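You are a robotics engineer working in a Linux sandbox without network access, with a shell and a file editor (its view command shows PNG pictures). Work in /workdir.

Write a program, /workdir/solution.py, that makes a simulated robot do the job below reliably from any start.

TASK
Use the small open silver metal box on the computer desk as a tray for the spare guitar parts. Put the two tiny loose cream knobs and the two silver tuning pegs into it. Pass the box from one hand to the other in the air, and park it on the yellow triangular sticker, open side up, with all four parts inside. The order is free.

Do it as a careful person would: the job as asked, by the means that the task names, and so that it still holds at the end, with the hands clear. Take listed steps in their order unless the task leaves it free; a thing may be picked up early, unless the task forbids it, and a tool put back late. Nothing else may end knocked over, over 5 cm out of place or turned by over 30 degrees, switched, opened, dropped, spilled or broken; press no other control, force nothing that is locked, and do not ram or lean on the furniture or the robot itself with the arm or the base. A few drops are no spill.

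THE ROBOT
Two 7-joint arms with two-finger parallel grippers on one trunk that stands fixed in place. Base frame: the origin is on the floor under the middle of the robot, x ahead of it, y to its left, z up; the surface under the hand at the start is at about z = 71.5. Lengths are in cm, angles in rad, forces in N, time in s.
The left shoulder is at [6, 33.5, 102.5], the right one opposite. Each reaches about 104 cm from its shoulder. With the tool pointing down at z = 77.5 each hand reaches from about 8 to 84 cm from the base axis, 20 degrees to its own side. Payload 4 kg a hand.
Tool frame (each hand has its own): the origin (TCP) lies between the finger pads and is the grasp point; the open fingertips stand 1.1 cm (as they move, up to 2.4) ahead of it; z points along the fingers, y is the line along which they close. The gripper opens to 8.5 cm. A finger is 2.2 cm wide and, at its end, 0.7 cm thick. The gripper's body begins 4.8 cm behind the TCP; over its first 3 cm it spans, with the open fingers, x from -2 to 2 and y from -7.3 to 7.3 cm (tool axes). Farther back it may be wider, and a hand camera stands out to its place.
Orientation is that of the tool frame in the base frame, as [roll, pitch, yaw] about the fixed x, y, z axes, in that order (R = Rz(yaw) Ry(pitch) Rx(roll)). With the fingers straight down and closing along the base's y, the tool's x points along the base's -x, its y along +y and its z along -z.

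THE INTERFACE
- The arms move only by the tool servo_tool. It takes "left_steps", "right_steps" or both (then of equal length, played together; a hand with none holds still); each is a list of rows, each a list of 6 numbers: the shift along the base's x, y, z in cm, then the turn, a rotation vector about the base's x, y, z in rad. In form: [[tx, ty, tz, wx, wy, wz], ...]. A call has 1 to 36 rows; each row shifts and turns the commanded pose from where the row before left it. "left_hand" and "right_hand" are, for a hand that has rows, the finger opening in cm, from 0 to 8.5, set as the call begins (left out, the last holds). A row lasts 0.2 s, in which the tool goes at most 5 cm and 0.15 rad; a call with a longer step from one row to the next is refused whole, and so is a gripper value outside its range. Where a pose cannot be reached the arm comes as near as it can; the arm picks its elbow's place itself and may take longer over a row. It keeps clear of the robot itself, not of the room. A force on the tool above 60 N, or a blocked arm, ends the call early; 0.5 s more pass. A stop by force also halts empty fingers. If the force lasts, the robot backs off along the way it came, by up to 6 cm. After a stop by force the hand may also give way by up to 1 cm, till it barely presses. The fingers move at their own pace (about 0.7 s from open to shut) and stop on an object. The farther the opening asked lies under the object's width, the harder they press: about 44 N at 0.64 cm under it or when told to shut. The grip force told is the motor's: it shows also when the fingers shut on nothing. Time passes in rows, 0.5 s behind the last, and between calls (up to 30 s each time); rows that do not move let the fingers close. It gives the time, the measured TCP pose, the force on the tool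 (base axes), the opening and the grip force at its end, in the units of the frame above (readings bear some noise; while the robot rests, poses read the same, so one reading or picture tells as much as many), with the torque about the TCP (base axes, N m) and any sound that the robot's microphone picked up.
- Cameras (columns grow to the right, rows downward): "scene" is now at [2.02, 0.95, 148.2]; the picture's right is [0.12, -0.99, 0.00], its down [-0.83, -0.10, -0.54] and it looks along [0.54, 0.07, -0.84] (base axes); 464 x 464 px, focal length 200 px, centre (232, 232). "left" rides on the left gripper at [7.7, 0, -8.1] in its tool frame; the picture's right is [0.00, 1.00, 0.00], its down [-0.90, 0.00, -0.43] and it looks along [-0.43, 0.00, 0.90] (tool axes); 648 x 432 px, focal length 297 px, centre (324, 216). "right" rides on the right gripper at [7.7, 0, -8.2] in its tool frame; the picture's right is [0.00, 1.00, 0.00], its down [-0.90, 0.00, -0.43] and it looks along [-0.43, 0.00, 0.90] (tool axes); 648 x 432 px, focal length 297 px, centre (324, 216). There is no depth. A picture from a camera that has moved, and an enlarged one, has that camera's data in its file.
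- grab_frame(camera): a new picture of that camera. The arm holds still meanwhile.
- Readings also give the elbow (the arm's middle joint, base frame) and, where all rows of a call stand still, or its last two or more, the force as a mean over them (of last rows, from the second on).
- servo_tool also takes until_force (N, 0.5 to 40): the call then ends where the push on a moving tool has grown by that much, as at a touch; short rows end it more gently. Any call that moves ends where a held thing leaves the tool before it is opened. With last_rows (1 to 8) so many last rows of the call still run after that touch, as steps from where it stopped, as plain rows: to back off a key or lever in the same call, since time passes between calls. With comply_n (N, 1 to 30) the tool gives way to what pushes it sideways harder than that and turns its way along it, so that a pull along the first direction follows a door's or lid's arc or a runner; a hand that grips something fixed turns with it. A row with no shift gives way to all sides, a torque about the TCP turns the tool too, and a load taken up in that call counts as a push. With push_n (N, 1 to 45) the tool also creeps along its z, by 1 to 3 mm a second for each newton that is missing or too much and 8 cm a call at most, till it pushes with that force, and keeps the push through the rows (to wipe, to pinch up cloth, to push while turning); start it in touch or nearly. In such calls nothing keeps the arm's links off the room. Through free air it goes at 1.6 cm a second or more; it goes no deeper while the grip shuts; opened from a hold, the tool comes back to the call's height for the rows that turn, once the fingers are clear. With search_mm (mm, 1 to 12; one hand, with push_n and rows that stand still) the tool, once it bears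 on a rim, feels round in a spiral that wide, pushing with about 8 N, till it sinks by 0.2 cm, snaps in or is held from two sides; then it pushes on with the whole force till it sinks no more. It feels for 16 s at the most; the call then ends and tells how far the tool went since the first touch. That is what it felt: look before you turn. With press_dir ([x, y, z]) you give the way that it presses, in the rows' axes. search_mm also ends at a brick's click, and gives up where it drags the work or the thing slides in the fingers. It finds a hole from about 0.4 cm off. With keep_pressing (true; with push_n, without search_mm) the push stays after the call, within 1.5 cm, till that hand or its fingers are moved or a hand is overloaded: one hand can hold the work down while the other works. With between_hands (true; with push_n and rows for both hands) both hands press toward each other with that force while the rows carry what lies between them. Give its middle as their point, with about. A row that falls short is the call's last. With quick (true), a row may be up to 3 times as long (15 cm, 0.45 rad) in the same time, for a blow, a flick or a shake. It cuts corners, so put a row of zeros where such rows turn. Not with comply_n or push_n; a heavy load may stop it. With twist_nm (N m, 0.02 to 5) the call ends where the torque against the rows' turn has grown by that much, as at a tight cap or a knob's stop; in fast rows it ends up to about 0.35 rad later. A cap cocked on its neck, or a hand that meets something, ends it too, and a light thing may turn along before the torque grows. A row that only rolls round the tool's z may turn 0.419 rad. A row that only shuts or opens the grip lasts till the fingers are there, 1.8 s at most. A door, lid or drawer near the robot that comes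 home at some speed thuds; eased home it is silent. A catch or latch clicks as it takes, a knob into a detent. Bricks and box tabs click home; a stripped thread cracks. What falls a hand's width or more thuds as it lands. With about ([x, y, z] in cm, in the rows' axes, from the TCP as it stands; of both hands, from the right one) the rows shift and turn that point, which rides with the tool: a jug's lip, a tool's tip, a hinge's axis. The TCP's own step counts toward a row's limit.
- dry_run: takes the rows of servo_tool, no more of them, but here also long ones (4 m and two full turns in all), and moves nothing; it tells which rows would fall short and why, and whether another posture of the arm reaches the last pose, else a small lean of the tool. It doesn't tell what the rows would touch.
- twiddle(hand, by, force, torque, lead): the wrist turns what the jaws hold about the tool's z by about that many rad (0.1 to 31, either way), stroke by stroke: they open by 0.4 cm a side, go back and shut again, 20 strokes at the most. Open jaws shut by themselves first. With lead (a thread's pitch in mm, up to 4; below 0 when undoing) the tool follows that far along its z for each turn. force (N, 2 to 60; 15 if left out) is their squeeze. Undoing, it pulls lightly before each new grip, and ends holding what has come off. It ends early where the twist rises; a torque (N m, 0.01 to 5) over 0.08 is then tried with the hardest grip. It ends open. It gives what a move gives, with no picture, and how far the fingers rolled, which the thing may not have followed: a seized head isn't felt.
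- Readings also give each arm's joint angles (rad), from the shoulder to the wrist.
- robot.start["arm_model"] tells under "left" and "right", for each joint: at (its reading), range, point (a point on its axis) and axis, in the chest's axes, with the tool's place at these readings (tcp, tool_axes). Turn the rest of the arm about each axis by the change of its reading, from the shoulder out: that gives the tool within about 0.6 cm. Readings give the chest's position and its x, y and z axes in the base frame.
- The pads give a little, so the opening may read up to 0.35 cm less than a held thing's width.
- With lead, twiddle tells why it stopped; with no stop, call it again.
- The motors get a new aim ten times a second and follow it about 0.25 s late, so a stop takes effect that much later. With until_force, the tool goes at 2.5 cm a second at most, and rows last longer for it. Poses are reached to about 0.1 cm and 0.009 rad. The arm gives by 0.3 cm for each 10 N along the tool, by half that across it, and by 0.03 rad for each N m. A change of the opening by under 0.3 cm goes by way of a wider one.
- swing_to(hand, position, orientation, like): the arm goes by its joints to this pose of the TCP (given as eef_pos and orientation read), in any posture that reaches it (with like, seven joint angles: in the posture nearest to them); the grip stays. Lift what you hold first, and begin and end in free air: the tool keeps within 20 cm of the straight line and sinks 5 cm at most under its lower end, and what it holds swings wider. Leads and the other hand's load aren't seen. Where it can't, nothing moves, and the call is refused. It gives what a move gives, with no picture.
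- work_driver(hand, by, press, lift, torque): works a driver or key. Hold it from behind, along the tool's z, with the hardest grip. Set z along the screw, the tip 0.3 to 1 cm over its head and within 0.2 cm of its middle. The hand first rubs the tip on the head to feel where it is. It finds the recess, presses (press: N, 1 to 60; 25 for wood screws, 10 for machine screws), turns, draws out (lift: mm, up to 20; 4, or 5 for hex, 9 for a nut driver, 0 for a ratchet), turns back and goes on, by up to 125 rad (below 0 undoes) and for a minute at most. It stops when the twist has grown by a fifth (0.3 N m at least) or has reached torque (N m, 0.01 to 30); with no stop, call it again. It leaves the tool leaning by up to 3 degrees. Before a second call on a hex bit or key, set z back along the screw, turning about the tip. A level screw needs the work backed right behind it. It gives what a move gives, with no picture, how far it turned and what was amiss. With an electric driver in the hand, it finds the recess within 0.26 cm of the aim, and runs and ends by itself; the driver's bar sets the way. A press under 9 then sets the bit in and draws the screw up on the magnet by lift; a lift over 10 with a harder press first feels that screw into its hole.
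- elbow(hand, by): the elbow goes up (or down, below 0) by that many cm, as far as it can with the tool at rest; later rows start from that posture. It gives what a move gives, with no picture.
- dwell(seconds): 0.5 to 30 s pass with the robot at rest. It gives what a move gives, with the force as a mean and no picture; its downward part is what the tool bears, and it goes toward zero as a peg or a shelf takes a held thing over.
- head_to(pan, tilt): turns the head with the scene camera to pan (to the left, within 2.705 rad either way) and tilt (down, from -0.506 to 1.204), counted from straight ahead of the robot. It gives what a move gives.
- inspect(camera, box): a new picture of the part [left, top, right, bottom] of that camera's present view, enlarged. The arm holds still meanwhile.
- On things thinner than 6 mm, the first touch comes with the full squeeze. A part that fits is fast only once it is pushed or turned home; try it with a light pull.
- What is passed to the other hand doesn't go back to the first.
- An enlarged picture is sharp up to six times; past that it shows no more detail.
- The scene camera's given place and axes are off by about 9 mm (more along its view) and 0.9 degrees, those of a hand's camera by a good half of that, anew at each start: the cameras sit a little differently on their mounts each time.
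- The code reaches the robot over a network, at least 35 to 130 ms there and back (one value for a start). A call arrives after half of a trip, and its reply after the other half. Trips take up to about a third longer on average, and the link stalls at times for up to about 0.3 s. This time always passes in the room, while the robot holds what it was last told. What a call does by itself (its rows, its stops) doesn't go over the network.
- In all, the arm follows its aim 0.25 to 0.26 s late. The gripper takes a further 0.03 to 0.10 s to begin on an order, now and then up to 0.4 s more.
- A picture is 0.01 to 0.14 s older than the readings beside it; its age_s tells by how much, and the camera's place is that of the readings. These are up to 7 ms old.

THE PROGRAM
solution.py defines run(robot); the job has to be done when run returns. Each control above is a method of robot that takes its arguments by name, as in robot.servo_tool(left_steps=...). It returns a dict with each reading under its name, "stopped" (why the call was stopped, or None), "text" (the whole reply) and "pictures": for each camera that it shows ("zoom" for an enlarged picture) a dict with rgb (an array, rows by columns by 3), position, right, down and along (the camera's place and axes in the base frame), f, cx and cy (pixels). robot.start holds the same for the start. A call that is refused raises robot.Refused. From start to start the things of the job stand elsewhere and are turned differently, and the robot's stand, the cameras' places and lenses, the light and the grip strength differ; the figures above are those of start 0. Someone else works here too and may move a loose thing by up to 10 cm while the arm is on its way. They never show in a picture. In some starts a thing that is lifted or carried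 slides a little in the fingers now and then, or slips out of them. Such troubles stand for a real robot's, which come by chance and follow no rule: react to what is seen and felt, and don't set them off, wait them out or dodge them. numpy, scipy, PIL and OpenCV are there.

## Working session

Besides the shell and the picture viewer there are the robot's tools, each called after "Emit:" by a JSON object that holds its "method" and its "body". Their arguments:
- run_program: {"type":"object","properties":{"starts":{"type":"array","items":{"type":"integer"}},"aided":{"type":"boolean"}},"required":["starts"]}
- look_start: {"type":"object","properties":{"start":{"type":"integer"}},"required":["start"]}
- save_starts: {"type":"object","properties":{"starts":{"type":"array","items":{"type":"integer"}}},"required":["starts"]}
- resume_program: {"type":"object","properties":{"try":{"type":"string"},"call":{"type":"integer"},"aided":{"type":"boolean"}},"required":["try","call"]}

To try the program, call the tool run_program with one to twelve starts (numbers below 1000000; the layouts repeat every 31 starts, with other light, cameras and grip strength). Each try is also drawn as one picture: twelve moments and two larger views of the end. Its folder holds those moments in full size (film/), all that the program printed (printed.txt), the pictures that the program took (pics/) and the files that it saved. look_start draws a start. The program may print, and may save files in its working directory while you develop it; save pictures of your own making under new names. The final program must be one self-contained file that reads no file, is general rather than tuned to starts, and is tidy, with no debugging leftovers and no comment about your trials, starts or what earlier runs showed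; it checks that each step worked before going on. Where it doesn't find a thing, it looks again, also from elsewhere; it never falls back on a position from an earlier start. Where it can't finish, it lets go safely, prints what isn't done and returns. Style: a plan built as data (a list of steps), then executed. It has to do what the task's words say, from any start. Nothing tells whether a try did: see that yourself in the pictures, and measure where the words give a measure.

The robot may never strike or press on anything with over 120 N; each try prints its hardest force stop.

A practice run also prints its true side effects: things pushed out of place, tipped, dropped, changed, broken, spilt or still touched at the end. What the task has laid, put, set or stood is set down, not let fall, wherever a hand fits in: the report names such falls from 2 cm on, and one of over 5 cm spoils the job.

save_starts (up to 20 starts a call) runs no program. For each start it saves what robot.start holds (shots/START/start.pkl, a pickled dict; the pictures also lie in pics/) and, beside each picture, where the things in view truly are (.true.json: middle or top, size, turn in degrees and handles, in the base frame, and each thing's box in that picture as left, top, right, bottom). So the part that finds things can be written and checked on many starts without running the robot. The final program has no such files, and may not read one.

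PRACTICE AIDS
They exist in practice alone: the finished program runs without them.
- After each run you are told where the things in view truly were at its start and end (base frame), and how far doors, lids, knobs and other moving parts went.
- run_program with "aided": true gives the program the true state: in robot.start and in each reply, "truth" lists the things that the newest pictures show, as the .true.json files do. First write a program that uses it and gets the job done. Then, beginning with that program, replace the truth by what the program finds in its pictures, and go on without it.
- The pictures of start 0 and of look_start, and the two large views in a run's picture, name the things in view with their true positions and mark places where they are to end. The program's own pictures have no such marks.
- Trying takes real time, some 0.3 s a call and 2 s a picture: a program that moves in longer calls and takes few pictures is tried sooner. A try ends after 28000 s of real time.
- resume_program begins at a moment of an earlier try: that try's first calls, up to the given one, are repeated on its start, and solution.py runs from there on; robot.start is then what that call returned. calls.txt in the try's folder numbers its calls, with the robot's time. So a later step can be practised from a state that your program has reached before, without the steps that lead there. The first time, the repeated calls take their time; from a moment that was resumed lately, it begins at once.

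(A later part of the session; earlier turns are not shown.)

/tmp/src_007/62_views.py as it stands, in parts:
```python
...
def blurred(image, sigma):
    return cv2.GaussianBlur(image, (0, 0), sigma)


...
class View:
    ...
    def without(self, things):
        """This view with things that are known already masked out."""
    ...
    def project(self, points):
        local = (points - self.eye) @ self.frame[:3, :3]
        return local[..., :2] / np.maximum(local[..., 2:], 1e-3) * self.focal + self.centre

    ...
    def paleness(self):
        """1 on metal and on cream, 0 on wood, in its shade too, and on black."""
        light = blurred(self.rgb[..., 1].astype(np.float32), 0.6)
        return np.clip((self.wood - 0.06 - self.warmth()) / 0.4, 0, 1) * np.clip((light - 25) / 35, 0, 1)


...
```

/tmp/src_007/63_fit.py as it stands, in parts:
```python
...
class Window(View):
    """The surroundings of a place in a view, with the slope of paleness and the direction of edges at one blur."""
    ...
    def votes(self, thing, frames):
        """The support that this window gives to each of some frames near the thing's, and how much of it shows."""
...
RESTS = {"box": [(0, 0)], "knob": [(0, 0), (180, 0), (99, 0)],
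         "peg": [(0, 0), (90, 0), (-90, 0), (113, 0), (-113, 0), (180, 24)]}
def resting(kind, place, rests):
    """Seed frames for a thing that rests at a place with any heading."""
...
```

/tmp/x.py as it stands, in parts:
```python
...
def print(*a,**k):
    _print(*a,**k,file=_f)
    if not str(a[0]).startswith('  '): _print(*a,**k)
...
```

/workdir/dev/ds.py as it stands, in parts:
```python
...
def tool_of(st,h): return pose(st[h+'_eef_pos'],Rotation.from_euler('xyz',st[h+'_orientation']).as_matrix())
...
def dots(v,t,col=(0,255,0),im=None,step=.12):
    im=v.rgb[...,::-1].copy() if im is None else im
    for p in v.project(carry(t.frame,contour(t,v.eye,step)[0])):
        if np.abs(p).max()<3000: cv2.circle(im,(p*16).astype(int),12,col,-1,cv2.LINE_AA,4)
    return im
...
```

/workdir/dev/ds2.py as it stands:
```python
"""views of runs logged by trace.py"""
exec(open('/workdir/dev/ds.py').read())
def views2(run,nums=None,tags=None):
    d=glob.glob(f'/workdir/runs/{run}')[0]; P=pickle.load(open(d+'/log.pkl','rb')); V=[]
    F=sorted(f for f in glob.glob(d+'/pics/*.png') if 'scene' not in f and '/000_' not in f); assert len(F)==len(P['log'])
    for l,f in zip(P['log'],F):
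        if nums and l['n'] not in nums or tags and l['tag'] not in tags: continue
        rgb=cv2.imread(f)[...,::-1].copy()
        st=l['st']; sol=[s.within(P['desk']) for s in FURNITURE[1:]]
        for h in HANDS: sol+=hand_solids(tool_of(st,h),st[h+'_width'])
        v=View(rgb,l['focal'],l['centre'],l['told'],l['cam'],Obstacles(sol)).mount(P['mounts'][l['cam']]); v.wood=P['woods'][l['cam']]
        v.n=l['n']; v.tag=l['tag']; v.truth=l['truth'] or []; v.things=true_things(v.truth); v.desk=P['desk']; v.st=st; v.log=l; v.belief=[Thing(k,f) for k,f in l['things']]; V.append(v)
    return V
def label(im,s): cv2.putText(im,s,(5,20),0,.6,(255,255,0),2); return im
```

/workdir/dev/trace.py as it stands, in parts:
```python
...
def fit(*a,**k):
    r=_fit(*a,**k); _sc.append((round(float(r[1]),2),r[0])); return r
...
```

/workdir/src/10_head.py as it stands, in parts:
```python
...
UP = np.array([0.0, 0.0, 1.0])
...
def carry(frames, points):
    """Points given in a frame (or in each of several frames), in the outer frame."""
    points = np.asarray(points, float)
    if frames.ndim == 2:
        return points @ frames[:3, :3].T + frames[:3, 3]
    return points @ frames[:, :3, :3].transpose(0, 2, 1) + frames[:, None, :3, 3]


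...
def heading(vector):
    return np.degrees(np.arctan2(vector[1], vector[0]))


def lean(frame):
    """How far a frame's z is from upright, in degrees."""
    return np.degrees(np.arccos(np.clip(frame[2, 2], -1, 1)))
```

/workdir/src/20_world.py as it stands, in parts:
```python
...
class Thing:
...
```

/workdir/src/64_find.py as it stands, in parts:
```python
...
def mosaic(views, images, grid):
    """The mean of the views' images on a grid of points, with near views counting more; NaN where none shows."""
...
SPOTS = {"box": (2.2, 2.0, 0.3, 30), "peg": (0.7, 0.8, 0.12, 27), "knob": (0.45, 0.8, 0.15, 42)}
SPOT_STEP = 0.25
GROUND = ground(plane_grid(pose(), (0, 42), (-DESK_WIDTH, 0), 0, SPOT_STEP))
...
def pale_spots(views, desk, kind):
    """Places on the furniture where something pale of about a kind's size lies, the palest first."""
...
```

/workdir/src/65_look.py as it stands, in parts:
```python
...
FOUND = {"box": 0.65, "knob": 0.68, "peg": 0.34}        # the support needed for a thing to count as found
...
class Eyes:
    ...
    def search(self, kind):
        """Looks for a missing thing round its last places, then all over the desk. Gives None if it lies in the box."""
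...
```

```bash
cd /workdir && awk '/#160 /,/#192 /' runs/009_start42/trace.txt | cut -c1-200; ls runs/009_start42/pics | sed -n 1,200p | tr '\n' ' '; grep -n -i 'side eff\|slid\|slip' runs/009_start42/*.txt | head
```

```text
    #160 t371.8 swing l [ -1.94 -41.02  10.28] az58 t26 w1.26 F1.2  
    #161 t373.0 swing l [  0.11 -44.2   11.04] az40 t35 w1.26 F0.5  
    #162 t374.2 servo l [  0.11 -44.18  11.05] az40 t35 w2.61 F1.4  
  check #163 [0.74, 0.49] peg True [  5.06 -41.18   0.  ] err[-0.02 -0.07  0.  ] yaw0 lean0/0 1s
    #164 t376.4 servo l [  1.88 -42.67   7.75] az41 t35 w2.61 F1.1  
    #165 t378.7 servo l [  3.64 -41.23   4.46] az40 t35 w2.61 F0.7  
    #166 t380.1 servo l [  3.64 -41.25   4.48] az40 t35 w0.61 F1.1  
    #167 t381.0 servo l [  3.59 -41.17   5.52] az40 t35 w0.61 F0.6  
    #168 t382.6 servo l [  0.95 -43.61   6.99] az40 t35 w0.61 F0.8  
    #169 t388.4 swing l [  0.66 -40.01   8.19] az47 t33 w0.61 F0.4  
    #170 t389.4 swing l [ -1.39 -34.58   7.9 ] az58 t35 w0.61 F0.1  
    #171 t390.4 swing l [  1.14 -27.83   8.07] az61 t40 w0.61 F0.7  
    #172 t391.8 swing l [  4.89 -24.42   8.06] az53 t36 w0.61 F0.5  
    #173 t393.0 swing l [  6.63 -19.23   8.07] az52 t33 w0.61 F0.3  
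    #174 t394.2 swing l [  9.87 -15.53   9.82] az49 t34 w0.61 F0.8  
    #175 t395.1 swing l [11.17 -9.75 12.31] az53 t38 w0.61 F1.4  
    #176 t396.1 swing l [ 6.82 -5.84 10.05] az63 t35 w0.61 F0.7  
  check #177 [1.03, 1.18] box True [ 8.04 -4.53  0.1 ] err[ 0.08 -0.03  0.  ] yaw0 lean0/0 1s
    #178 t398.2 servo l [ 6.89 -5.9   9.58] az63 t35 w0.61 F0.9  
    #179 t399.8 servo l [ 6.92 -5.9   8.09] az62 t35 w0.61 F0.7  STOP ose now lies on the row's line, as far along as the tool got
    #180 t400.7 servo l [ 6.91 -5.94  8.05] az62 t35 w0.61 F0.2  STOP ose now lies on the row's line, as far along as the tool got
    #181 t401.9 servo l [ 6.86 -5.9  10.12] az63 t35 w0.61 F0.8  
    #182 t404.3 swing l [12.03 -9.36 12.15] az49 t36 w0.61 F1.3  
    #183 t405.5 swing l [ 11.03 -14.78   9.  ] az39 t28 w0.61 F0.1  
    #184 t407.5 swing l [ 11.71 -21.62   8.13] az-6 t22 w0.61 F1.2  
    #185 t412.7 swing l [  9.33 -24.6    9.43] az-65 t35 w0.61 F0.9  
    #186 t413.6 servo l [  9.36 -24.63   7.52] az-64 t35 w0.61 F0.9  
    #187 t417.2 servo l [  9.37 -24.63   4.46] az-65 t35 w0.61 F0.7  STOP ose now lies on the row's line, as far along as the tool got
    #188 t418.2 servo l [  9.39 -24.62   4.46] az-65 t35 w0.61 F0.4  STOP ose now lies on the row's line, as far along as the tool got
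    #189 t419.4 servo l [  9.39 -24.62   4.46] az-65 t35 w2.57 F0.7  
    #190 t421.2 servo l [  7.26 -20.37  11.08] az-65 t35 w2.57 F0.6  
  check #191 [0.84, 0.84] peg True [  9.04 -26.16   0.  ] err[ 0.11 -0.17  0.  ] yaw-0 lean0/0 0s
trouble in 'put the second peg into the box': the peg was stopped above the box's floor
    #192 t425.3 swing l [12.06 -3.3  15.51] az-16 t24 w2.57 F0.5  
000_left.json 000_left.png 000_right.json 000_right.png 000_scene.json 000_scene.png 004_scene.json 004_scene.png 005_left.json 005_left.png 006_right.json 006_right.png 010_left.json 010_left.png 013_left.json 013_left.png 015_left.json 015_left.png 018_left.json 018_left.png 023_right.json 023_right.png 025_right.json 025_right.png 028_right.json 028_right.png 030_right.json 030_right.png 035_right.json 035_right.png 038_right.json 038_right.png 044_right.json 044_right.png 047_right.json 047_right.png 050_right.json 050_right.png 064_left.json 064_left.png 071_right.json 071_right.png 088_left.json 088_left.png 095_zoom.json 095_zoom.png 113_right.json 113_right.png 119_zoom.json 119_zoom.png 120_right.json 120_right.png 125_right.json 125_right.png 126_zoom.json 126_zoom.png 131_zoom.json 131_zoom.png 154_right.json 154_right.png 159_zoom.json 159_zoom.png 160_right.json 160_right.png 167_zoom.json 167_zoom.png 176_left.json 176_left.png 182_zoom.json 182_zoom.png 183_left.json 183_left.png 189_zoom.json 189_zoom.png 204_left.json 204_left.png 220_zoom.json 220_zoom.png 224_left.json 224_left.png 225_left.json 225_left.png 229_zoom.json 229_zoom.png 238_left.json 238_left.png 244_zoom.json 244_zoom.png 245_left.json 245_left.png 249_left.json 249_left.png 251_left.json 251_left.png 252_left.json 252_left.png 253_zoom.json 253_zoom.png 254_zoom.json 254_zoom.png 255_zoom.json 255_zoom.png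 256_zoom.json 256_zoom.png 
```

```bash
cd /workdir/dev && export OMP_NUM_THREADS=1 && cat > t50.py <<'E'
exec(open('ds2.py').read())
V=views2('009_start42',nums=[163,177,191,208])
ims=[]
for v in V:
    im=v.rgb[...,::-1].copy()
    for h,l in v.log['loads'].items():
        if l: im=dots(v,Thing(l[0],tool_of(v.st,h)@l[1]),im=im); print(v.n,h,(tool_of(v.st,h)@l[1])[:3,3],heading((tool_of(v.st,h)@l[1])[:3,0]))
    print(v.n,[(t['name'],t['centre'],t['yaw'],t['tilt']) for t in v.truth if 'peg' in t['name']])
    ims.append(label(cv2.resize(im,(648,432)),str(v.n)))
cv2.imwrite('/tmp/a.png',np.vstack([np.hstack(ims[:2]),np.hstack(ims[2:4])]))
E
python3 t50.py
```

```text
163 [('spare tuning peg', [41.8, 32.4, 73.5], 163.0, 0), ('spare tuning peg', [40.0, -1.2, 73.0], -24.0, 0)]
177 left [43.17 34.65 77.05] -1.3188994165875239
177 [('spare tuning peg', [41.8, 32.4, 73.5], 163.0, 0), ('spare tuning peg', [43.3, 34.7, 78.6], -1.0, 0)]
191 [('spare tuning peg', [41.8, 32.4, 73.5], 163.0, 0), ('spare tuning peg', [43.9, 13.9, 73.0], -136.0, 0)]
208 left [42.73 34.86 77.06] -10.73183372026316
208 [('spare tuning peg', [41.8, 32.4, 73.5], 163.0, 0), ('spare tuning peg', [42.7, 34.7, 78.5], -9.0, 0)]
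```

View /tmp/a.png

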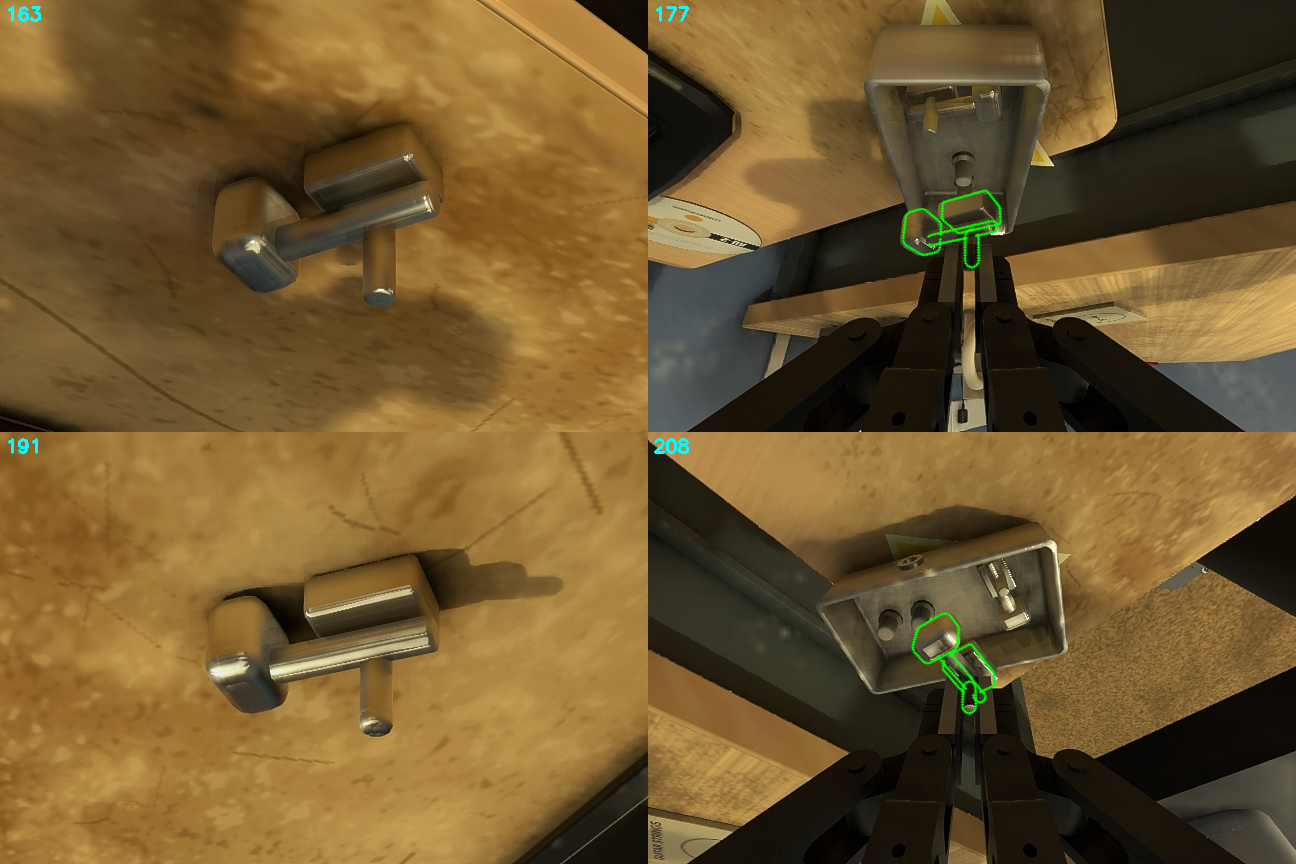

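```bash
cd /workdir/dev && export OMP_NUM_THREADS=1 && cat > t51.py <<'E'
exec(open('ds2.py').read())
import re
def spotmap(views,desk,kind):
    blur,height,least,depth=SPOTS[kind]; grid=carry(desk,GROUND)
    pale=mosaic(views,[v.paleness() for v in views],grid+height*UP); seen=np.isfinite(pale); pale=np.nan_to_num(pale)
    return blurred(pale,blur/SPOT_STEP),seen
for run in sys.argv[1:]:
    V=views2(run); tr=open(f'/workdir/runs/{run}/trace.txt').read(); n0=int(re.search(r'survey #(\d+)',tr)[1]); desk=V[-1].desk
    first=[v for v in V if v.n>n0][0].belief
    S=[v.without(first) for v in V if v.n<=n0 and v.tag=='look']
    BG={k:spotmap(S,desk,k) for k in('knob','peg')}
    for m in re.finditer(r'pick_out #(\d+) \[.*?\] (knob|peg) ',tr):
        n,kind=int(m[1]),m[2]
        if n<=n0: continue
        W=[v for v in V if v.n<=n]; Z=[]
        while W[-1].tag=='pick_out': Z.insert(0,W.pop())
        L=[v for v in W if v.tag=='look'][-2:]; bel=(Z or L)[-1].belief
        L=[v.without(bel) for v in L]; now=spotmap(L,desk,kind)[0]
        T=[t for v in L for t in v.things]
        for spot in pale_spots(L,desk,kind)[:5]:
            z=[v.without(bel) for v in Z if np.abs(v.project(spot+UP)-np.array(v.rgb.shape[1::-1])/2).max()<90][:1]
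            t,s=fit(L+z,kind,resting(kind,spot,RESTS[kind]),1.0)
            if s<FOUND[kind]*.9: continue
            sb=fit(S,kind,[t.frame],0.3)[1]; p=carry(np.linalg.inv(desk),spot); i,j=int(round(p[0]/.25)),int(round((p[1]+94)/.25))
            real=any(x.kind==kind and np.linalg.norm((x.place-t.place)[:2])<1.5 for x in T)
            sh=[round(w.votes(t,t.frame[None])[1],1) for w in [Window(v,carry(t.frame,UP),4,.1) for v in L+z]]
            print(run[-2:],n,kind,'REAL ' if real else 'false',p.round(),f'lean{lean(t.frame):3.0f} s{s:.2f} before{sb:.2f} pale{now[i,j]:.2f} bg{BG[kind][0][max(i-3,0):i+4,max(j-3,0):j+4].max():.2f} seen{BG[kind][1][i,j]:d} z{len(z)}',sh,flush=True)
E
(timeout 570 python3 t51.py 009_start38 009_start31 009_start39 009_start36 009_start33 > /tmp/o1.txt 2>&1 &) ; timeout 560 python3 t51.py 009_start51 009_start43 009_start45 009_start44 009_start40 009_start37 > /tmp/o2.txt 2>&1; sleep 12; cat /tmp/o1.txt /tmp/o2.txt
```

```text
38 118 knob REAL  [ 38. -70.  10.] lean  0 s1.07 before0.02 pale0.88 bg0.00 seen1 z1 [np.float64(0.2), np.float64(1.0), np.float64(1.0)]
38 124 knob REAL  [ 38. -70.  10.] lean  0 s1.03 before0.02 pale0.89 bg0.00 seen1 z1 [np.float64(0.5), np.float64(1.0), np.float64(1.0)]
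38 124 knob false [ 24. -79.   8.] lean  0 s0.64 before0.54 pale0.54 bg0.51 seen1 z0 [np.float64(1.0), np.float64(1.0)]
38 130 knob REAL  [ 38. -70.  10.] lean  0 s1.01 before0.02 pale0.88 bg0.00 seen1 z1 [np.float64(0.5), np.float64(1.0), np.float64(1.0)]
38 130 knob false [ 24. -79.   8.] lean  0 s0.65 before0.54 pale0.55 bg0.51 seen1 z0 [np.float64(1.0), np.float64(1.0)]
38 136 knob REAL  [ 38. -70.  10.] lean  0 s0.97 before0.02 pale0.90 bg0.00 seen1 z1 [np.float64(0.6), np.float64(1.0), np.float64(1.0)]
38 136 knob false [ 24. -79.   8.] lean  0 s0.66 before0.53 pale0.56 bg0.51 seen1 z0 [np.float64(1.0), np.float64(1.0)]
38 142 knob REAL  [ 38. -70.  10.] lean  0 s0.97 before0.02 pale0.90 bg0.00 seen1 z1 [np.float64(0.5), np.float64(1.0), np.float64(1.0)]
38 142 knob false [ 24. -79.   8.] lean  0 s0.65 before0.53 pale0.55 bg0.51 seen1 z0 [np.float64(1.0), np.float64(1.0)]
38 148 knob REAL  [ 38. -70.  10.] lean  0 s1.05 before0.02 pale0.88 bg0.00 seen1 z1 [np.float64(0.5), np.float64(1.0), np.float64(1.0)]
38 148 knob false [ 24. -79.   8.] lean  0 s0.64 before0.54 pale0.56 bg0.51 seen1 z0 [np.float64(1.0), np.float64(1.0)]
38 154 knob REAL  [ 38. -70.  10.] lean  0 s1.01 before0.02 pale0.89 bg0.00 seen1 z1 [np.float64(0.5), np.float64(1.0), np.float64(1.0)]
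38 154 knob false [ 24. -79.   8.] lean  0 s0.62 before0.54 pale0.54 bg0.51 seen1 z0 [np.float64(1.0), np.float64(1.0)]
38 160 knob REAL  [ 38. -70.  10.] lean  0 s1.03 before0.02 pale0.89 bg0.00 seen1 z1 [np.float64(0.5), np.float64(1.0), np.float64(1.0)]
38 160 knob false [ 24. -79.   8.] lean  0 s0.65 before0.53 pale0.57 bg0.51 seen1 z0 [np.float64(1.0), np.float64(1.0)]
38 169 knob REAL  [ 38. -70.  10.] lean  0 s1.18 before0.02 pale0.87 bg0.00 seen1 z1 [np.float64(1.0), np.float64(1.0), np.float64(1.0)]
38 175 knob REAL  [ 38. -70.  10.] lean  0 s1.03 before0.02 pale0.89 bg0.00 seen1 z1 [np.float64(0.5), np.float64(1.0), np.float64(1.0)]
38 175 knob false [ 24. -79.   8.] lean  0 s0.66 before0.53 pale0.53 bg0.51 seen1 z0 [np.float64(1.0), np.float64(1.0)]
38 181 knob REAL  [ 38. -70.  10.] lean  0 s1.01 before0.02 pale0.89 bg0.00 seen1 z1 [np.float64(0.5), np.float64(1.0), np.float64(1.0)]
38 181 knob false [ 24. -79.   8.] lean  0 s0.66 before0.53 pale0.56 bg0.51 seen1 z0 [np.float64(1.0), np.float64(1.0)]
38 190 knob REAL  [ 38. -70.  10.] lean  0 s1.16 before0.02 pale0.86 bg0.00 seen1 z1 [np.float64(1.0), np.float64(1.0), np.float64(1.0)]
38 247 knob false [ 28. -24.   3.] lean 99 s0.81 before0.19 pale0.52 bg0.61 seen1 z1 [np.float64(0.0), np.float64(0.3), np.float64(0.3)]
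38 291 knob REAL  [ 38. -70.  10.] lean  0 s1.02 before0.02 pale0.88 bg0.00 seen1 z1 [np.float64(0.5), np.float64(1.0), np.float64(1.0)]
38 291 knob false [ 24. -79.   8.] lean  0 s0.65 before0.52 pale0.56 bg0.51 seen1 z0 [np.float64(1.0), np.float64(1.0)]
38 310 knob false [ 28. -24.   3.] lean 99 s0.81 before0.26 pale0.52 bg0.61 seen1 z1 [np.float64(0.0), np.float64(0.3), np.float64(0.3)]
38 374 peg false [ 23. -36.   3.] lean  0 s0.42 before0.14 pale0.18 bg0.22 seen1 z0 [np.float64(0.4), np.float64(0.0)]
38 374 peg false [10. -1.  0.] lean113 s0.35 before0.28 pale0.21 bg0.36 seen1 z1 [np.float64(0.9), np.float64(0.8), np.float64(0.9)]
38 381 peg false [10. -1.  0.] lean113 s0.35 before0.28 pale0.21 bg0.35 seen1 z1 [np.float64(0.9), np.float64(0.7), np.float64(0.8)]
38 390 peg false [ 13. -84.   1.] lean113 s0.46 before0.09 pale0.75 bg0.05 seen1 z1 [np.float64(0.0), np.float64(0.6), np.float64(0.6)]
38 390 peg false [ 21. -37.   3.] lean 90 s0.37 before0.08 pale0.68 bg0.25 seen1 z1 [np.float64(0.0), np.float64(1.0), np.float64(1.0)]
38 398 peg false [ 22. -63.   8.] lean 90 s0.31 before0.15 pale0.82 bg0.18 seen1 z0 [np.float64(0.0), np.float64(0.9)]
38 398 peg false [ 25. -60.   8.] lean 90 s0.35 before0.07 pale0.52 bg0.13 seen1 z0 [np.float64(0.0), np.float64(0.3)]
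38 407 peg false [ 26. -14.   3.] lean113 s0.55 before0.19 pale0.44 bg0.42 seen1 z0 [np.float64(0.1), np.float64(0.4)]
38 407 peg false [10. -1.  0.] lean113 s0.35 before0.28 pale0.20 bg0.35 seen1 z1 [np.float64(0.9), np.float64(0.7), np.float64(0.8)]
38 418 peg false [ 6. -0.  0.] lean156 s0.45 before0.21 pale0.52 bg0.32 seen1 z0 [np.float64(0.0), np.float64(0.5)]
38 418 peg false [11. -0.  0.] lean 90 s0.33 before0.18 pale0.52 bg0.35 seen1 z0 [np.float64(0.0), np.float64(0.8)]
38 418 peg false [  6. -84.   1.] lean  0 s0.41 before0.09 pale0.37 bg0.11 seen1 z0 [np.float64(0.5), np.float64(0.0)]
38 433 peg false [ 19. -13.   3.] lean113 s0.52 before0.13 pale0.26 bg0.12 seen1 z0 [np.float64(0.2), np.float64(0.3)]
38 433 peg false [10. -1.  0.] lean 90 s0.35 before0.20 pale0.22 bg0.35 seen1 z1 [np.float64(0.9), np.float64(0.8), np.float64(0.9)]
38 441 peg false [ 22. -63.   8.] lean 90 s0.32 before0.20 pale0.84 bg0.18 seen1 z0 [np.float64(0.0), np.float64(0.9)]
38 441 peg false [ 25. -60.   8.] lean 90 s0.34 before0.07 pale0.55 bg0.13 seen1 z0 [np.float64(0.0), np.float64(0.4)]
38 451 peg false [ 19. -30.   3.] lean 90 s0.32 before0.19 pale0.16 bg0.13 seen1 z1 [np.float64(0.0), np.float64(1.0), np.float64(1.0)]
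38 460 peg false [ 13. -84.   1.] lean113 s0.42 before0.09 pale0.75 bg0.05 seen1 z1 [np.float64(0.0), np.float64(0.6), np.float64(0.6)]
38 460 peg false [ 19. -46.   3.] lean 90 s0.32 before0.10 pale0.71 bg0.10 seen1 z1 [np.float64(0.0), np.float64(1.0), np.float64(1.0)]
38 460 peg false [ 21. -37.   3.] lean 90 s0.36 before0.08 pale0.70 bg0.26 seen1 z1 [np.float64(0.0), np.float64(1.0), np.float64(1.0)]
38 460 peg false [ 25. -37.   3.] lean113 s0.44 before0.16 pale0.67 bg0.31 seen1 z1 [np.float64(0.0), np.float64(0.9), np.float64(0.9)]
38 481 peg false [ 24. -62.   8.] lean113 s0.50 before0.21 pale0.57 bg0.66 seen1 z0 [np.float64(0.4), np.float64(0.0)]
38 481 peg false [  0. -24.   0.] lean156 s0.42 before0.03 pale0.26 bg0.01 seen1 z0 [np.float64(0.3), np.float64(0.0)]
38 481 peg false [ 23. -38.   3.] lean113 s0.38 before0.15 pale0.28 bg0.28 seen1 z1 [np.float64(1.0), np.float64(1.0), np.float64(1.0)]
38 481 peg false [ 18. -22.   3.] lean 90 s0.35 before0.07 pale0.25 bg0.07 seen1 z0 [np.float64(1.0), np.float64(1.0)]
38 503 peg false [ 24. -62.   8.] lean113 s0.46 before0.27 pale0.81 bg0.77 seen1 z0 [np.float64(0.8), np.float64(0.0)]
38 503 peg false [ 23. -38.   3.] lean113 s0.40 before0.12 pale0.23 bg0.28 seen1 z1 [np.float64(1.0), np.float64(1.0), np.float64(1.0)]
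38 503 peg false [ 22. -16.   3.] lean  0 s0.37 before0.19 pale0.21 bg0.22 seen1 z0 [np.float64(0.8), np.float64(1.0)]
38 523 peg false [ 24. -62.   8.] lean113 s0.48 before0.21 pale0.63 bg0.73 seen1 z0 [np.float64(0.4), np.float64(0.0)]
38 523 peg false [ 23. -38.   3.] lean113 s0.39 before0.08 pale0.18 bg0.28 seen1 z1 [np.float64(1.0), np.float64(1.0), np.float64(1.0)]
38 523 peg false [ 17. -23.   3.] lean 90 s0.42 before0.12 pale0.16 bg0.05 seen1 z0 [np.float64(1.0), np.float64(1.0)]
31 136 knob REAL  [ 11. -31.   0.] lean  0 s0.98 before0.03 pale0.70 bg0.05 seen1 z1 [np.float64(1.0), np.float64(1.0), np.float64(1.0)]
31 193 peg REAL  [ 12. -27.   0.] lean  0 s0.55 before0.00 pale0.50 bg0.04 seen0 z1 [np.float64(1.0), np.float64(1.0), np.float64(1.0)]
31 193 peg REAL  [  9. -26.   0.] lean  0 s0.56 before0.00 pale0.50 bg0.00 seen0 z1 [np.float64(1.0), np.float64(1.0), np.float64(1.0)]
31 193 peg false [ 21. -15.   3.] lean113 s0.37 before0.10 pale0.19 bg0.37 seen1 z0 [np.float64(0.0), np.float64(0.4)]
31 210 peg REAL  [ 11. -27.   0.] lean  0 s0.62 before0.00 pale0.54 bg0.03 seen0 z1 [np.float64(1.0), np.float64(1.0), np.float64(1.0)]
31 210 peg REAL  [  8. -26.   0.] lean  0 s0.59 before0.00 pale0.53 bg0.00 seen0 z0 [np.float64(1.0), np.float64(1.0)]
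31 236 peg false [ 21. -13.   3.] lean113 s0.43 before0.12 pale0.28 bg0.33 seen1 z0 [np.float64(0.0), np.float64(0.6)]
51 201 knob false [ 28. -24.   3.] lean 99 s0.79 before0.26 pale0.59 bg0.40 seen1 z1 [np.float64(0.0), np.float64(0.3), np.float64(0.3)]
51 246 knob false [ 28. -24.   3.] lean 99 s0.73 before0.29 pale0.60 bg0.40 seen1 z1 [np.float64(0.0), np.float64(0.3), np.float64(0.3)]
51 270 knob false [ 21. -17.   3.] lean 99 s0.63 before0.07 pale0.28 bg0.13 seen1 z0 [np.float64(0.4), np.float64(0.0)]
51 334 knob false [ 28. -24.   3.] lean 99 s0.77 before0.30 pale0.56 bg0.40 seen1 z1 [np.float64(0.0), np.float64(0.3), np.float64(0.3)]
51 374 knob false [ 28. -24.   3.] lean 99 s0.81 before0.30 pale0.56 bg0.40 seen1 z1 [np.float64(0.0), np.float64(0.3), np.float64(0.3)]
51 459 knob false [ 28. -24.   3.] lean 99 s0.87 before0.14 pale0.39 bg0.40 seen1 z1 [np.float64(0.0), np.float64(0.2), np.float64(0.3)]
51 480 knob false [ 21. -17.   3.] lean 99 s0.65 before0.08 pale0.33 bg0.16 seen1 z0 [np.float64(0.4), np.float64(0.0)]
51 486 knob false [ 13. -38.   0.] lean 99 s0.65 before0.06 pale0.30 bg0.10 seen1 z1 [np.float64(0.0), np.float64(0.3), np.float64(0.3)]
51 569 knob false [ 28. -24.   3.] lean 99 s0.85 before0.29 pale0.55 bg0.40 seen1 z1 [np.float64(0.0), np.float64(0.3), np.float64(0.3)]
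51 638 knob false [ 21. -17.   3.] lean 99 s0.61 before0.20 pale0.29 bg0.16 seen1 z0 [np.float64(0.4), np.float64(0.0)]
51 647 knob false [ 23. -23.   3.] lean 99 s0.68 before0.14 pale0.69 bg0.23 seen1 z0 [np.float64(0.6), np.float64(0.0)]
51 667 knob false [  0. -26.   0.] lean  0 s0.73 before0.01 pale0.44 bg0.01 seen1 z0 [np.float64(0.0), np.float64(0.4)]
51 692 knob false [ 28. -24.   3.] lean 99 s0.83 before0.28 pale0.56 bg0.40 seen1 z1 [np.float64(0.0), np.float64(0.3), np.float64(0.3)]
43 190 peg REAL  [  8. -12.   0.] lean  0 s0.55 before0.08 pale0.65 bg0.25 seen1 z1 [np.float64(0.9), np.float64(0.6), np.float64(0.6)]
43 190 peg false [ 12. -60.   0.] lean113 s0.31 before0.02 pale0.21 bg0.05 seen1 z0 [np.float64(0.0), np.float64(0.1)]
43 190 peg false [ 0. -6.  0.] lean156 s0.32 before0.11 pale0.20 bg0.20 seen1 z0 [np.float64(0.4), np.float64(0.5)]
45 178 peg REAL  [ 12. -68.   0.] lean  0 s0.65 before0.01 pale0.50 bg0.04 seen1 z1 [np.float64(1.0), np.float64(1.0), np.float64(1.0)]
45 178 peg false [ 13. -43.   0.] lean 90 s0.36 before0.09 pale0.21 bg0.07 seen1 z0 [np.float64(0.2), np.float64(0.6)]
```

```bash
cd /workdir && git status 2>/dev/null | head -3; cp -r src /tmp/src_bak_0120; cat dev/sub.py; grep -h -B1 -A1 'slipped' runs/009_start*/trace.txt | cut -c1-170 | head -50; grep -h 'check .* False' -A0 runs/00[79]_start*/trace.txt | cut -c1-140 | head -30
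```

```text
def sub(f,a,b,n=1):
    p='/workdir/src/'+f+'.py'; s=open(p).read(); assert s.count(a)>=1,(f,a); assert n!=1 or s.count(a)==1,(f,a,s.count(a)); open(p,'w').write(s.replace(a,b))
def between(f,a,b,new):
    p='/workdir/src/'+f+'.py'; s=open(p).read(); i=s.index(a); j=s.index(b,i) if b else len(s); open(p,'w').write(s[:i]+new+s[j:])
    #121 t290.5 dwell r [ 15.56 -32.15   8.72] az-77 t16 w0.0 F1.9  
trouble in 'put the second knob into the box': the knob slipped out of the right hand
    #122 t292.0 servo r [ 15.51 -32.05   9.91] az-77 t16 w0.0 F0.5  
--
    #201 t487.2 swing l [  9.03 -21.14   8.16] az-18 t9 w0.0 F0.5  
trouble in 'put the second peg into the box': the peg slipped out of the left hand
    #202 t487.9 servo l [  9.01 -21.11   8.14] az-17 t9 w0.0 F0.9  STOP ng left the tool; the commanded pose is now the measured one
--
    #153 t355.4 servo l [  7.95 -26.54   8.75] az-170 t0 w0.0 F0.8  
trouble in 'put the first peg into the box': the peg slipped out of the left hand
    #154 t359.3 swing l [  7.96 -26.51   8.71] az-170 t0 w0.0 F0.7  STOP ng left the tool; the commanded pose is now the measured one
--
    #196 t457.8 servo l [  6.78 -23.7    8.85] az-30 t0 w0.0 F0.9  
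trouble in 'put the second peg into the box': the peg slipped out of the left hand
    #197 t458.6 servo l [  6.73 -23.73   8.86] az-81 t0 w0.0 F0.5  STOP ng left the tool; the commanded pose is now the measured one
--
    #155 t371.3 swing l [ 10.04 -12.51   9.66] az-36 t6 w0.0 F0.5  
trouble in 'put the first peg into the box': the peg slipped out of the left hand
    #156 t376.1 swing l [ 10.07 -12.53   9.67] az-35 t6 w0.0 F1.3  STOP ng left the tool; the commanded pose is now the measured one
--
    #89 t224.9 dwell r [ 31.04 -45.27  12.24] az-32 t32 w0.01 F0.3  
trouble in 'put the first knob into the box': the knob slipped out of the right hand
    #90 t228.2 swing r [ 24.3  -68.68  22.61] az-41 t9 w0.01 F1.5  
  check #47 [0.24] box False [  4.21 -38.33   0.  ] err[-5.06 -6.82  0.  ] yaw-0 lean0/0 0s
--
  check #208 [0.06] peg False [ 11.48 -23.26   0.  ] err[ 8.75 -0.68 -0.  ] yaw-6 lean0/0 0s
--
  check #140 [0.29] box False [ 8.63 -4.79  0.1 ] err[-0.07 -0.09  0.  ] yaw-0 lean0/0 0s
--
  check #229 [0.17] knob False [ 30.29 -76.09   9.9 ] err[-4.21  3.01  0.  ] lean0/0 0s
--
  check #289 [0.21] peg False [ 28.71 -51.13   4.38] err[16.79  2.17  2.3 ] yaw-126 lean113/0 0s
--
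  check #343 [0.26] peg False [38.98 -2.8   0.  ] err[30.88  1.8  -0.5 ] yaw-2 lean0/0 0s
--
  check #158 [0.04] peg False [  5.12 -20.14   0.  ] err[-4.88  6.46  0.01] yaw-14 lean0/0 0s
--
  check #425 [0.2] peg False [2.88 1.49 2.35] err[-10.05   8.78  -1.02] yaw0 lean156/0 0s
--
  check #38 [0.31] box False [  4.45 -32.97   0.  ] err[-4.05  5.03  0.01] yaw0 lean0/0 0s
--
  check #205 [0.37] knob False [ 27.93 -22.81   3.79] err[-2.6  23.74  0.96] lean99/103 0s
--
  check #338 [0.36] knob False [ 28.27 -22.71   3.79] err[-2.45 23.75  0.96] lean99/103 0s
--
  check #492 [0.17] knob False [ 13.18 -38.14   0.79] err[-18.07   8.31  -2.04] lean99/103 0s
```

```bash
cd /workdir && grep -h -B3 -A2 'left the tool' runs/009_start31/trace.txt runs/009_start39/trace.txt runs/009_start43/trace.txt | cut -c1-190 | head -70; grep -h '^trouble' runs/009_start*/trace.txt | sed 's/.*: //' | sort | uniq -c
```

```text
    #117 t284.8 swing r [ 25.61 -56.47  14.33] az-81 t36 w0.98 F0.9  
    #118 t286.6 swing r [ 23.29 -48.49  11.56] az-79 t29 w0.95 F1.1  
    #119 t287.6 swing r [ 19.47 -39.47   9.21] az-79 t21 w0.95 F0.5  
    #120 t288.9 swing r [ 15.55 -32.12   8.7 ] az-77 t16 w0.0 F0.3  STOP ng left the tool; the commanded pose is now the measured one
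    #121 t290.5 dwell r [ 15.56 -32.15   8.72] az-77 t16 w0.0 F1.9  
trouble in 'put the second knob into the box': the knob slipped out of the right hand
--
    #200 t485.0 servo l [  8.74 -25.97   8.93] az0 t10 w0.62 F0.7  
    #201 t487.2 swing l [  9.03 -21.14   8.16] az-18 t9 w0.0 F0.5  
trouble in 'put the second peg into the box': the peg slipped out of the left hand
    #202 t487.9 servo l [  9.01 -21.11   8.14] az-17 t9 w0.0 F0.9  STOP ng left the tool; the commanded pose is now the measured one
    #203 t489.4 dwell r [-14.   -87.16  42.47] az-90 t0 w0.0 F0.4  
trouble in 'put the second peg into the box': the left hand fell short of its aim (stopped in row 1 (left hand): the held thing left the tool; the commanded pose is now the measured one)
    #204 t490.4 servo l [  9.05 -21.13   9.96] az-17 t9 w0.0 F1.0  
    #205 t492.4 swing l [  5.6  -24.45  19.01] az-60 t0 w0.0 F0.5  
--
    #152 t353.4 servo l [  7.93 -26.38   4.36] az138 t0 w0.6 F0.9  
    #153 t355.4 servo l [  7.95 -26.54   8.75] az-170 t0 w0.0 F0.8  
trouble in 'put the first peg into the box': the peg slipped out of the left hand
    #154 t359.3 swing l [  7.96 -26.51   8.71] az-170 t0 w0.0 F0.7  STOP ng left the tool; the commanded pose is now the measured one
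    #155 t361.0 dwell r [ -8.63 -92.05  42.48] az-122 t0 w1.7 F0.9  
trouble in 'put the first peg into the box': the left arm did not arrive (stopped (left hand): the held thing left the tool; the commanded pose is now the measured one)
    #156 t366.5 swing l [ -4.5  -24.25  12.4 ] az127 t22 w0.0 F0.7  
    #157 t368.4 swing l [ -9.24 -27.17   8.92] az107 t33 w0.0 F0.5  
--
    #195 t456.0 servo l [  6.71 -23.82   4.22] az91 t0 w0.61 F0.3  
    #196 t457.8 servo l [  6.78 -23.7    8.85] az-30 t0 w0.0 F0.9  
trouble in 'put the second peg into the box': the peg slipped out of the left hand
    #197 t458.6 servo l [  6.73 -23.73   8.86] az-81 t0 w0.0 F0.5  STOP ng left the tool; the commanded pose is now the measured one
    #198 t460.3 dwell r [ -8.63 -92.05  42.48] az-122 t0 w1.7 F1.0  
trouble in 'put the second peg into the box': the left hand fell short of its aim (stopped in row 1 (left hand): the held thing left the tool; the commanded pose is now the measured one)
    #199 t461.1 servo l [  6.72 -23.68  10.03] az-30 t0 w0.0 F0.9  
    #200 t463.6 swing l [  2.26 -27.33  19.03] az52 t0 w0.0 F1.2  
--
    #154 t369.2 servo l [ 11.15 -17.43   8.88] az-150 t0 w0.63 F0.6  
    #155 t371.3 swing l [ 10.04 -12.51   9.66] az-36 t6 w0.0 F0.5  
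trouble in 'put the first peg into the box': the peg slipped out of the left hand
    #156 t376.1 swing l [ 10.07 -12.53   9.67] az-35 t6 w0.0 F1.3  STOP ng left the tool; the commanded pose is now the measured one
    #157 t377.7 dwell r [-13.85 -87.04  42.51] az99 t0 w1.72 F0.7  
trouble in 'put the first peg into the box': the left arm did not arrive (stopped (left hand): the held thing left the tool; the commanded pose is now the measured one)
    #158 t384.6 swing l [ -1.31 -28.11   8.5 ] az93 t11 w0.0 F0.5  
    #159 t386.5 swing l [ -1.64 -42.72   9.08] az26 t14 w0.0 F0.8  
      1 a peg lies beside the box
      6 no way to take the knob
      3 no way to take the peg
      1 the box is no longer where it was seen
      4 the held thing left the tool; the commanded pose is now the measured one)
      1 the knob does not stay in place
      3 the knob is no longer where it was seen
      2 the knob slipped out of the right hand
      4 the knob was not found
      1 the left hand shut to 0.00 cm at the knob
      2 the left hand shut to 0.00 cm at the peg
      1 the left hand shut to 0.01 cm at the peg
      2 the left hand shut to 0.02 cm at the peg
      1 the left hand shut to 0.03 cm at the knob
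      2 the peg is no longer where it was seen
      4 the peg slipped out of the left hand
      1 the peg was stopped above the box's floor
      1 the right hand shut to 0.00 cm at the box
      1 the right hand shut to 0.00 cm at the knob
```

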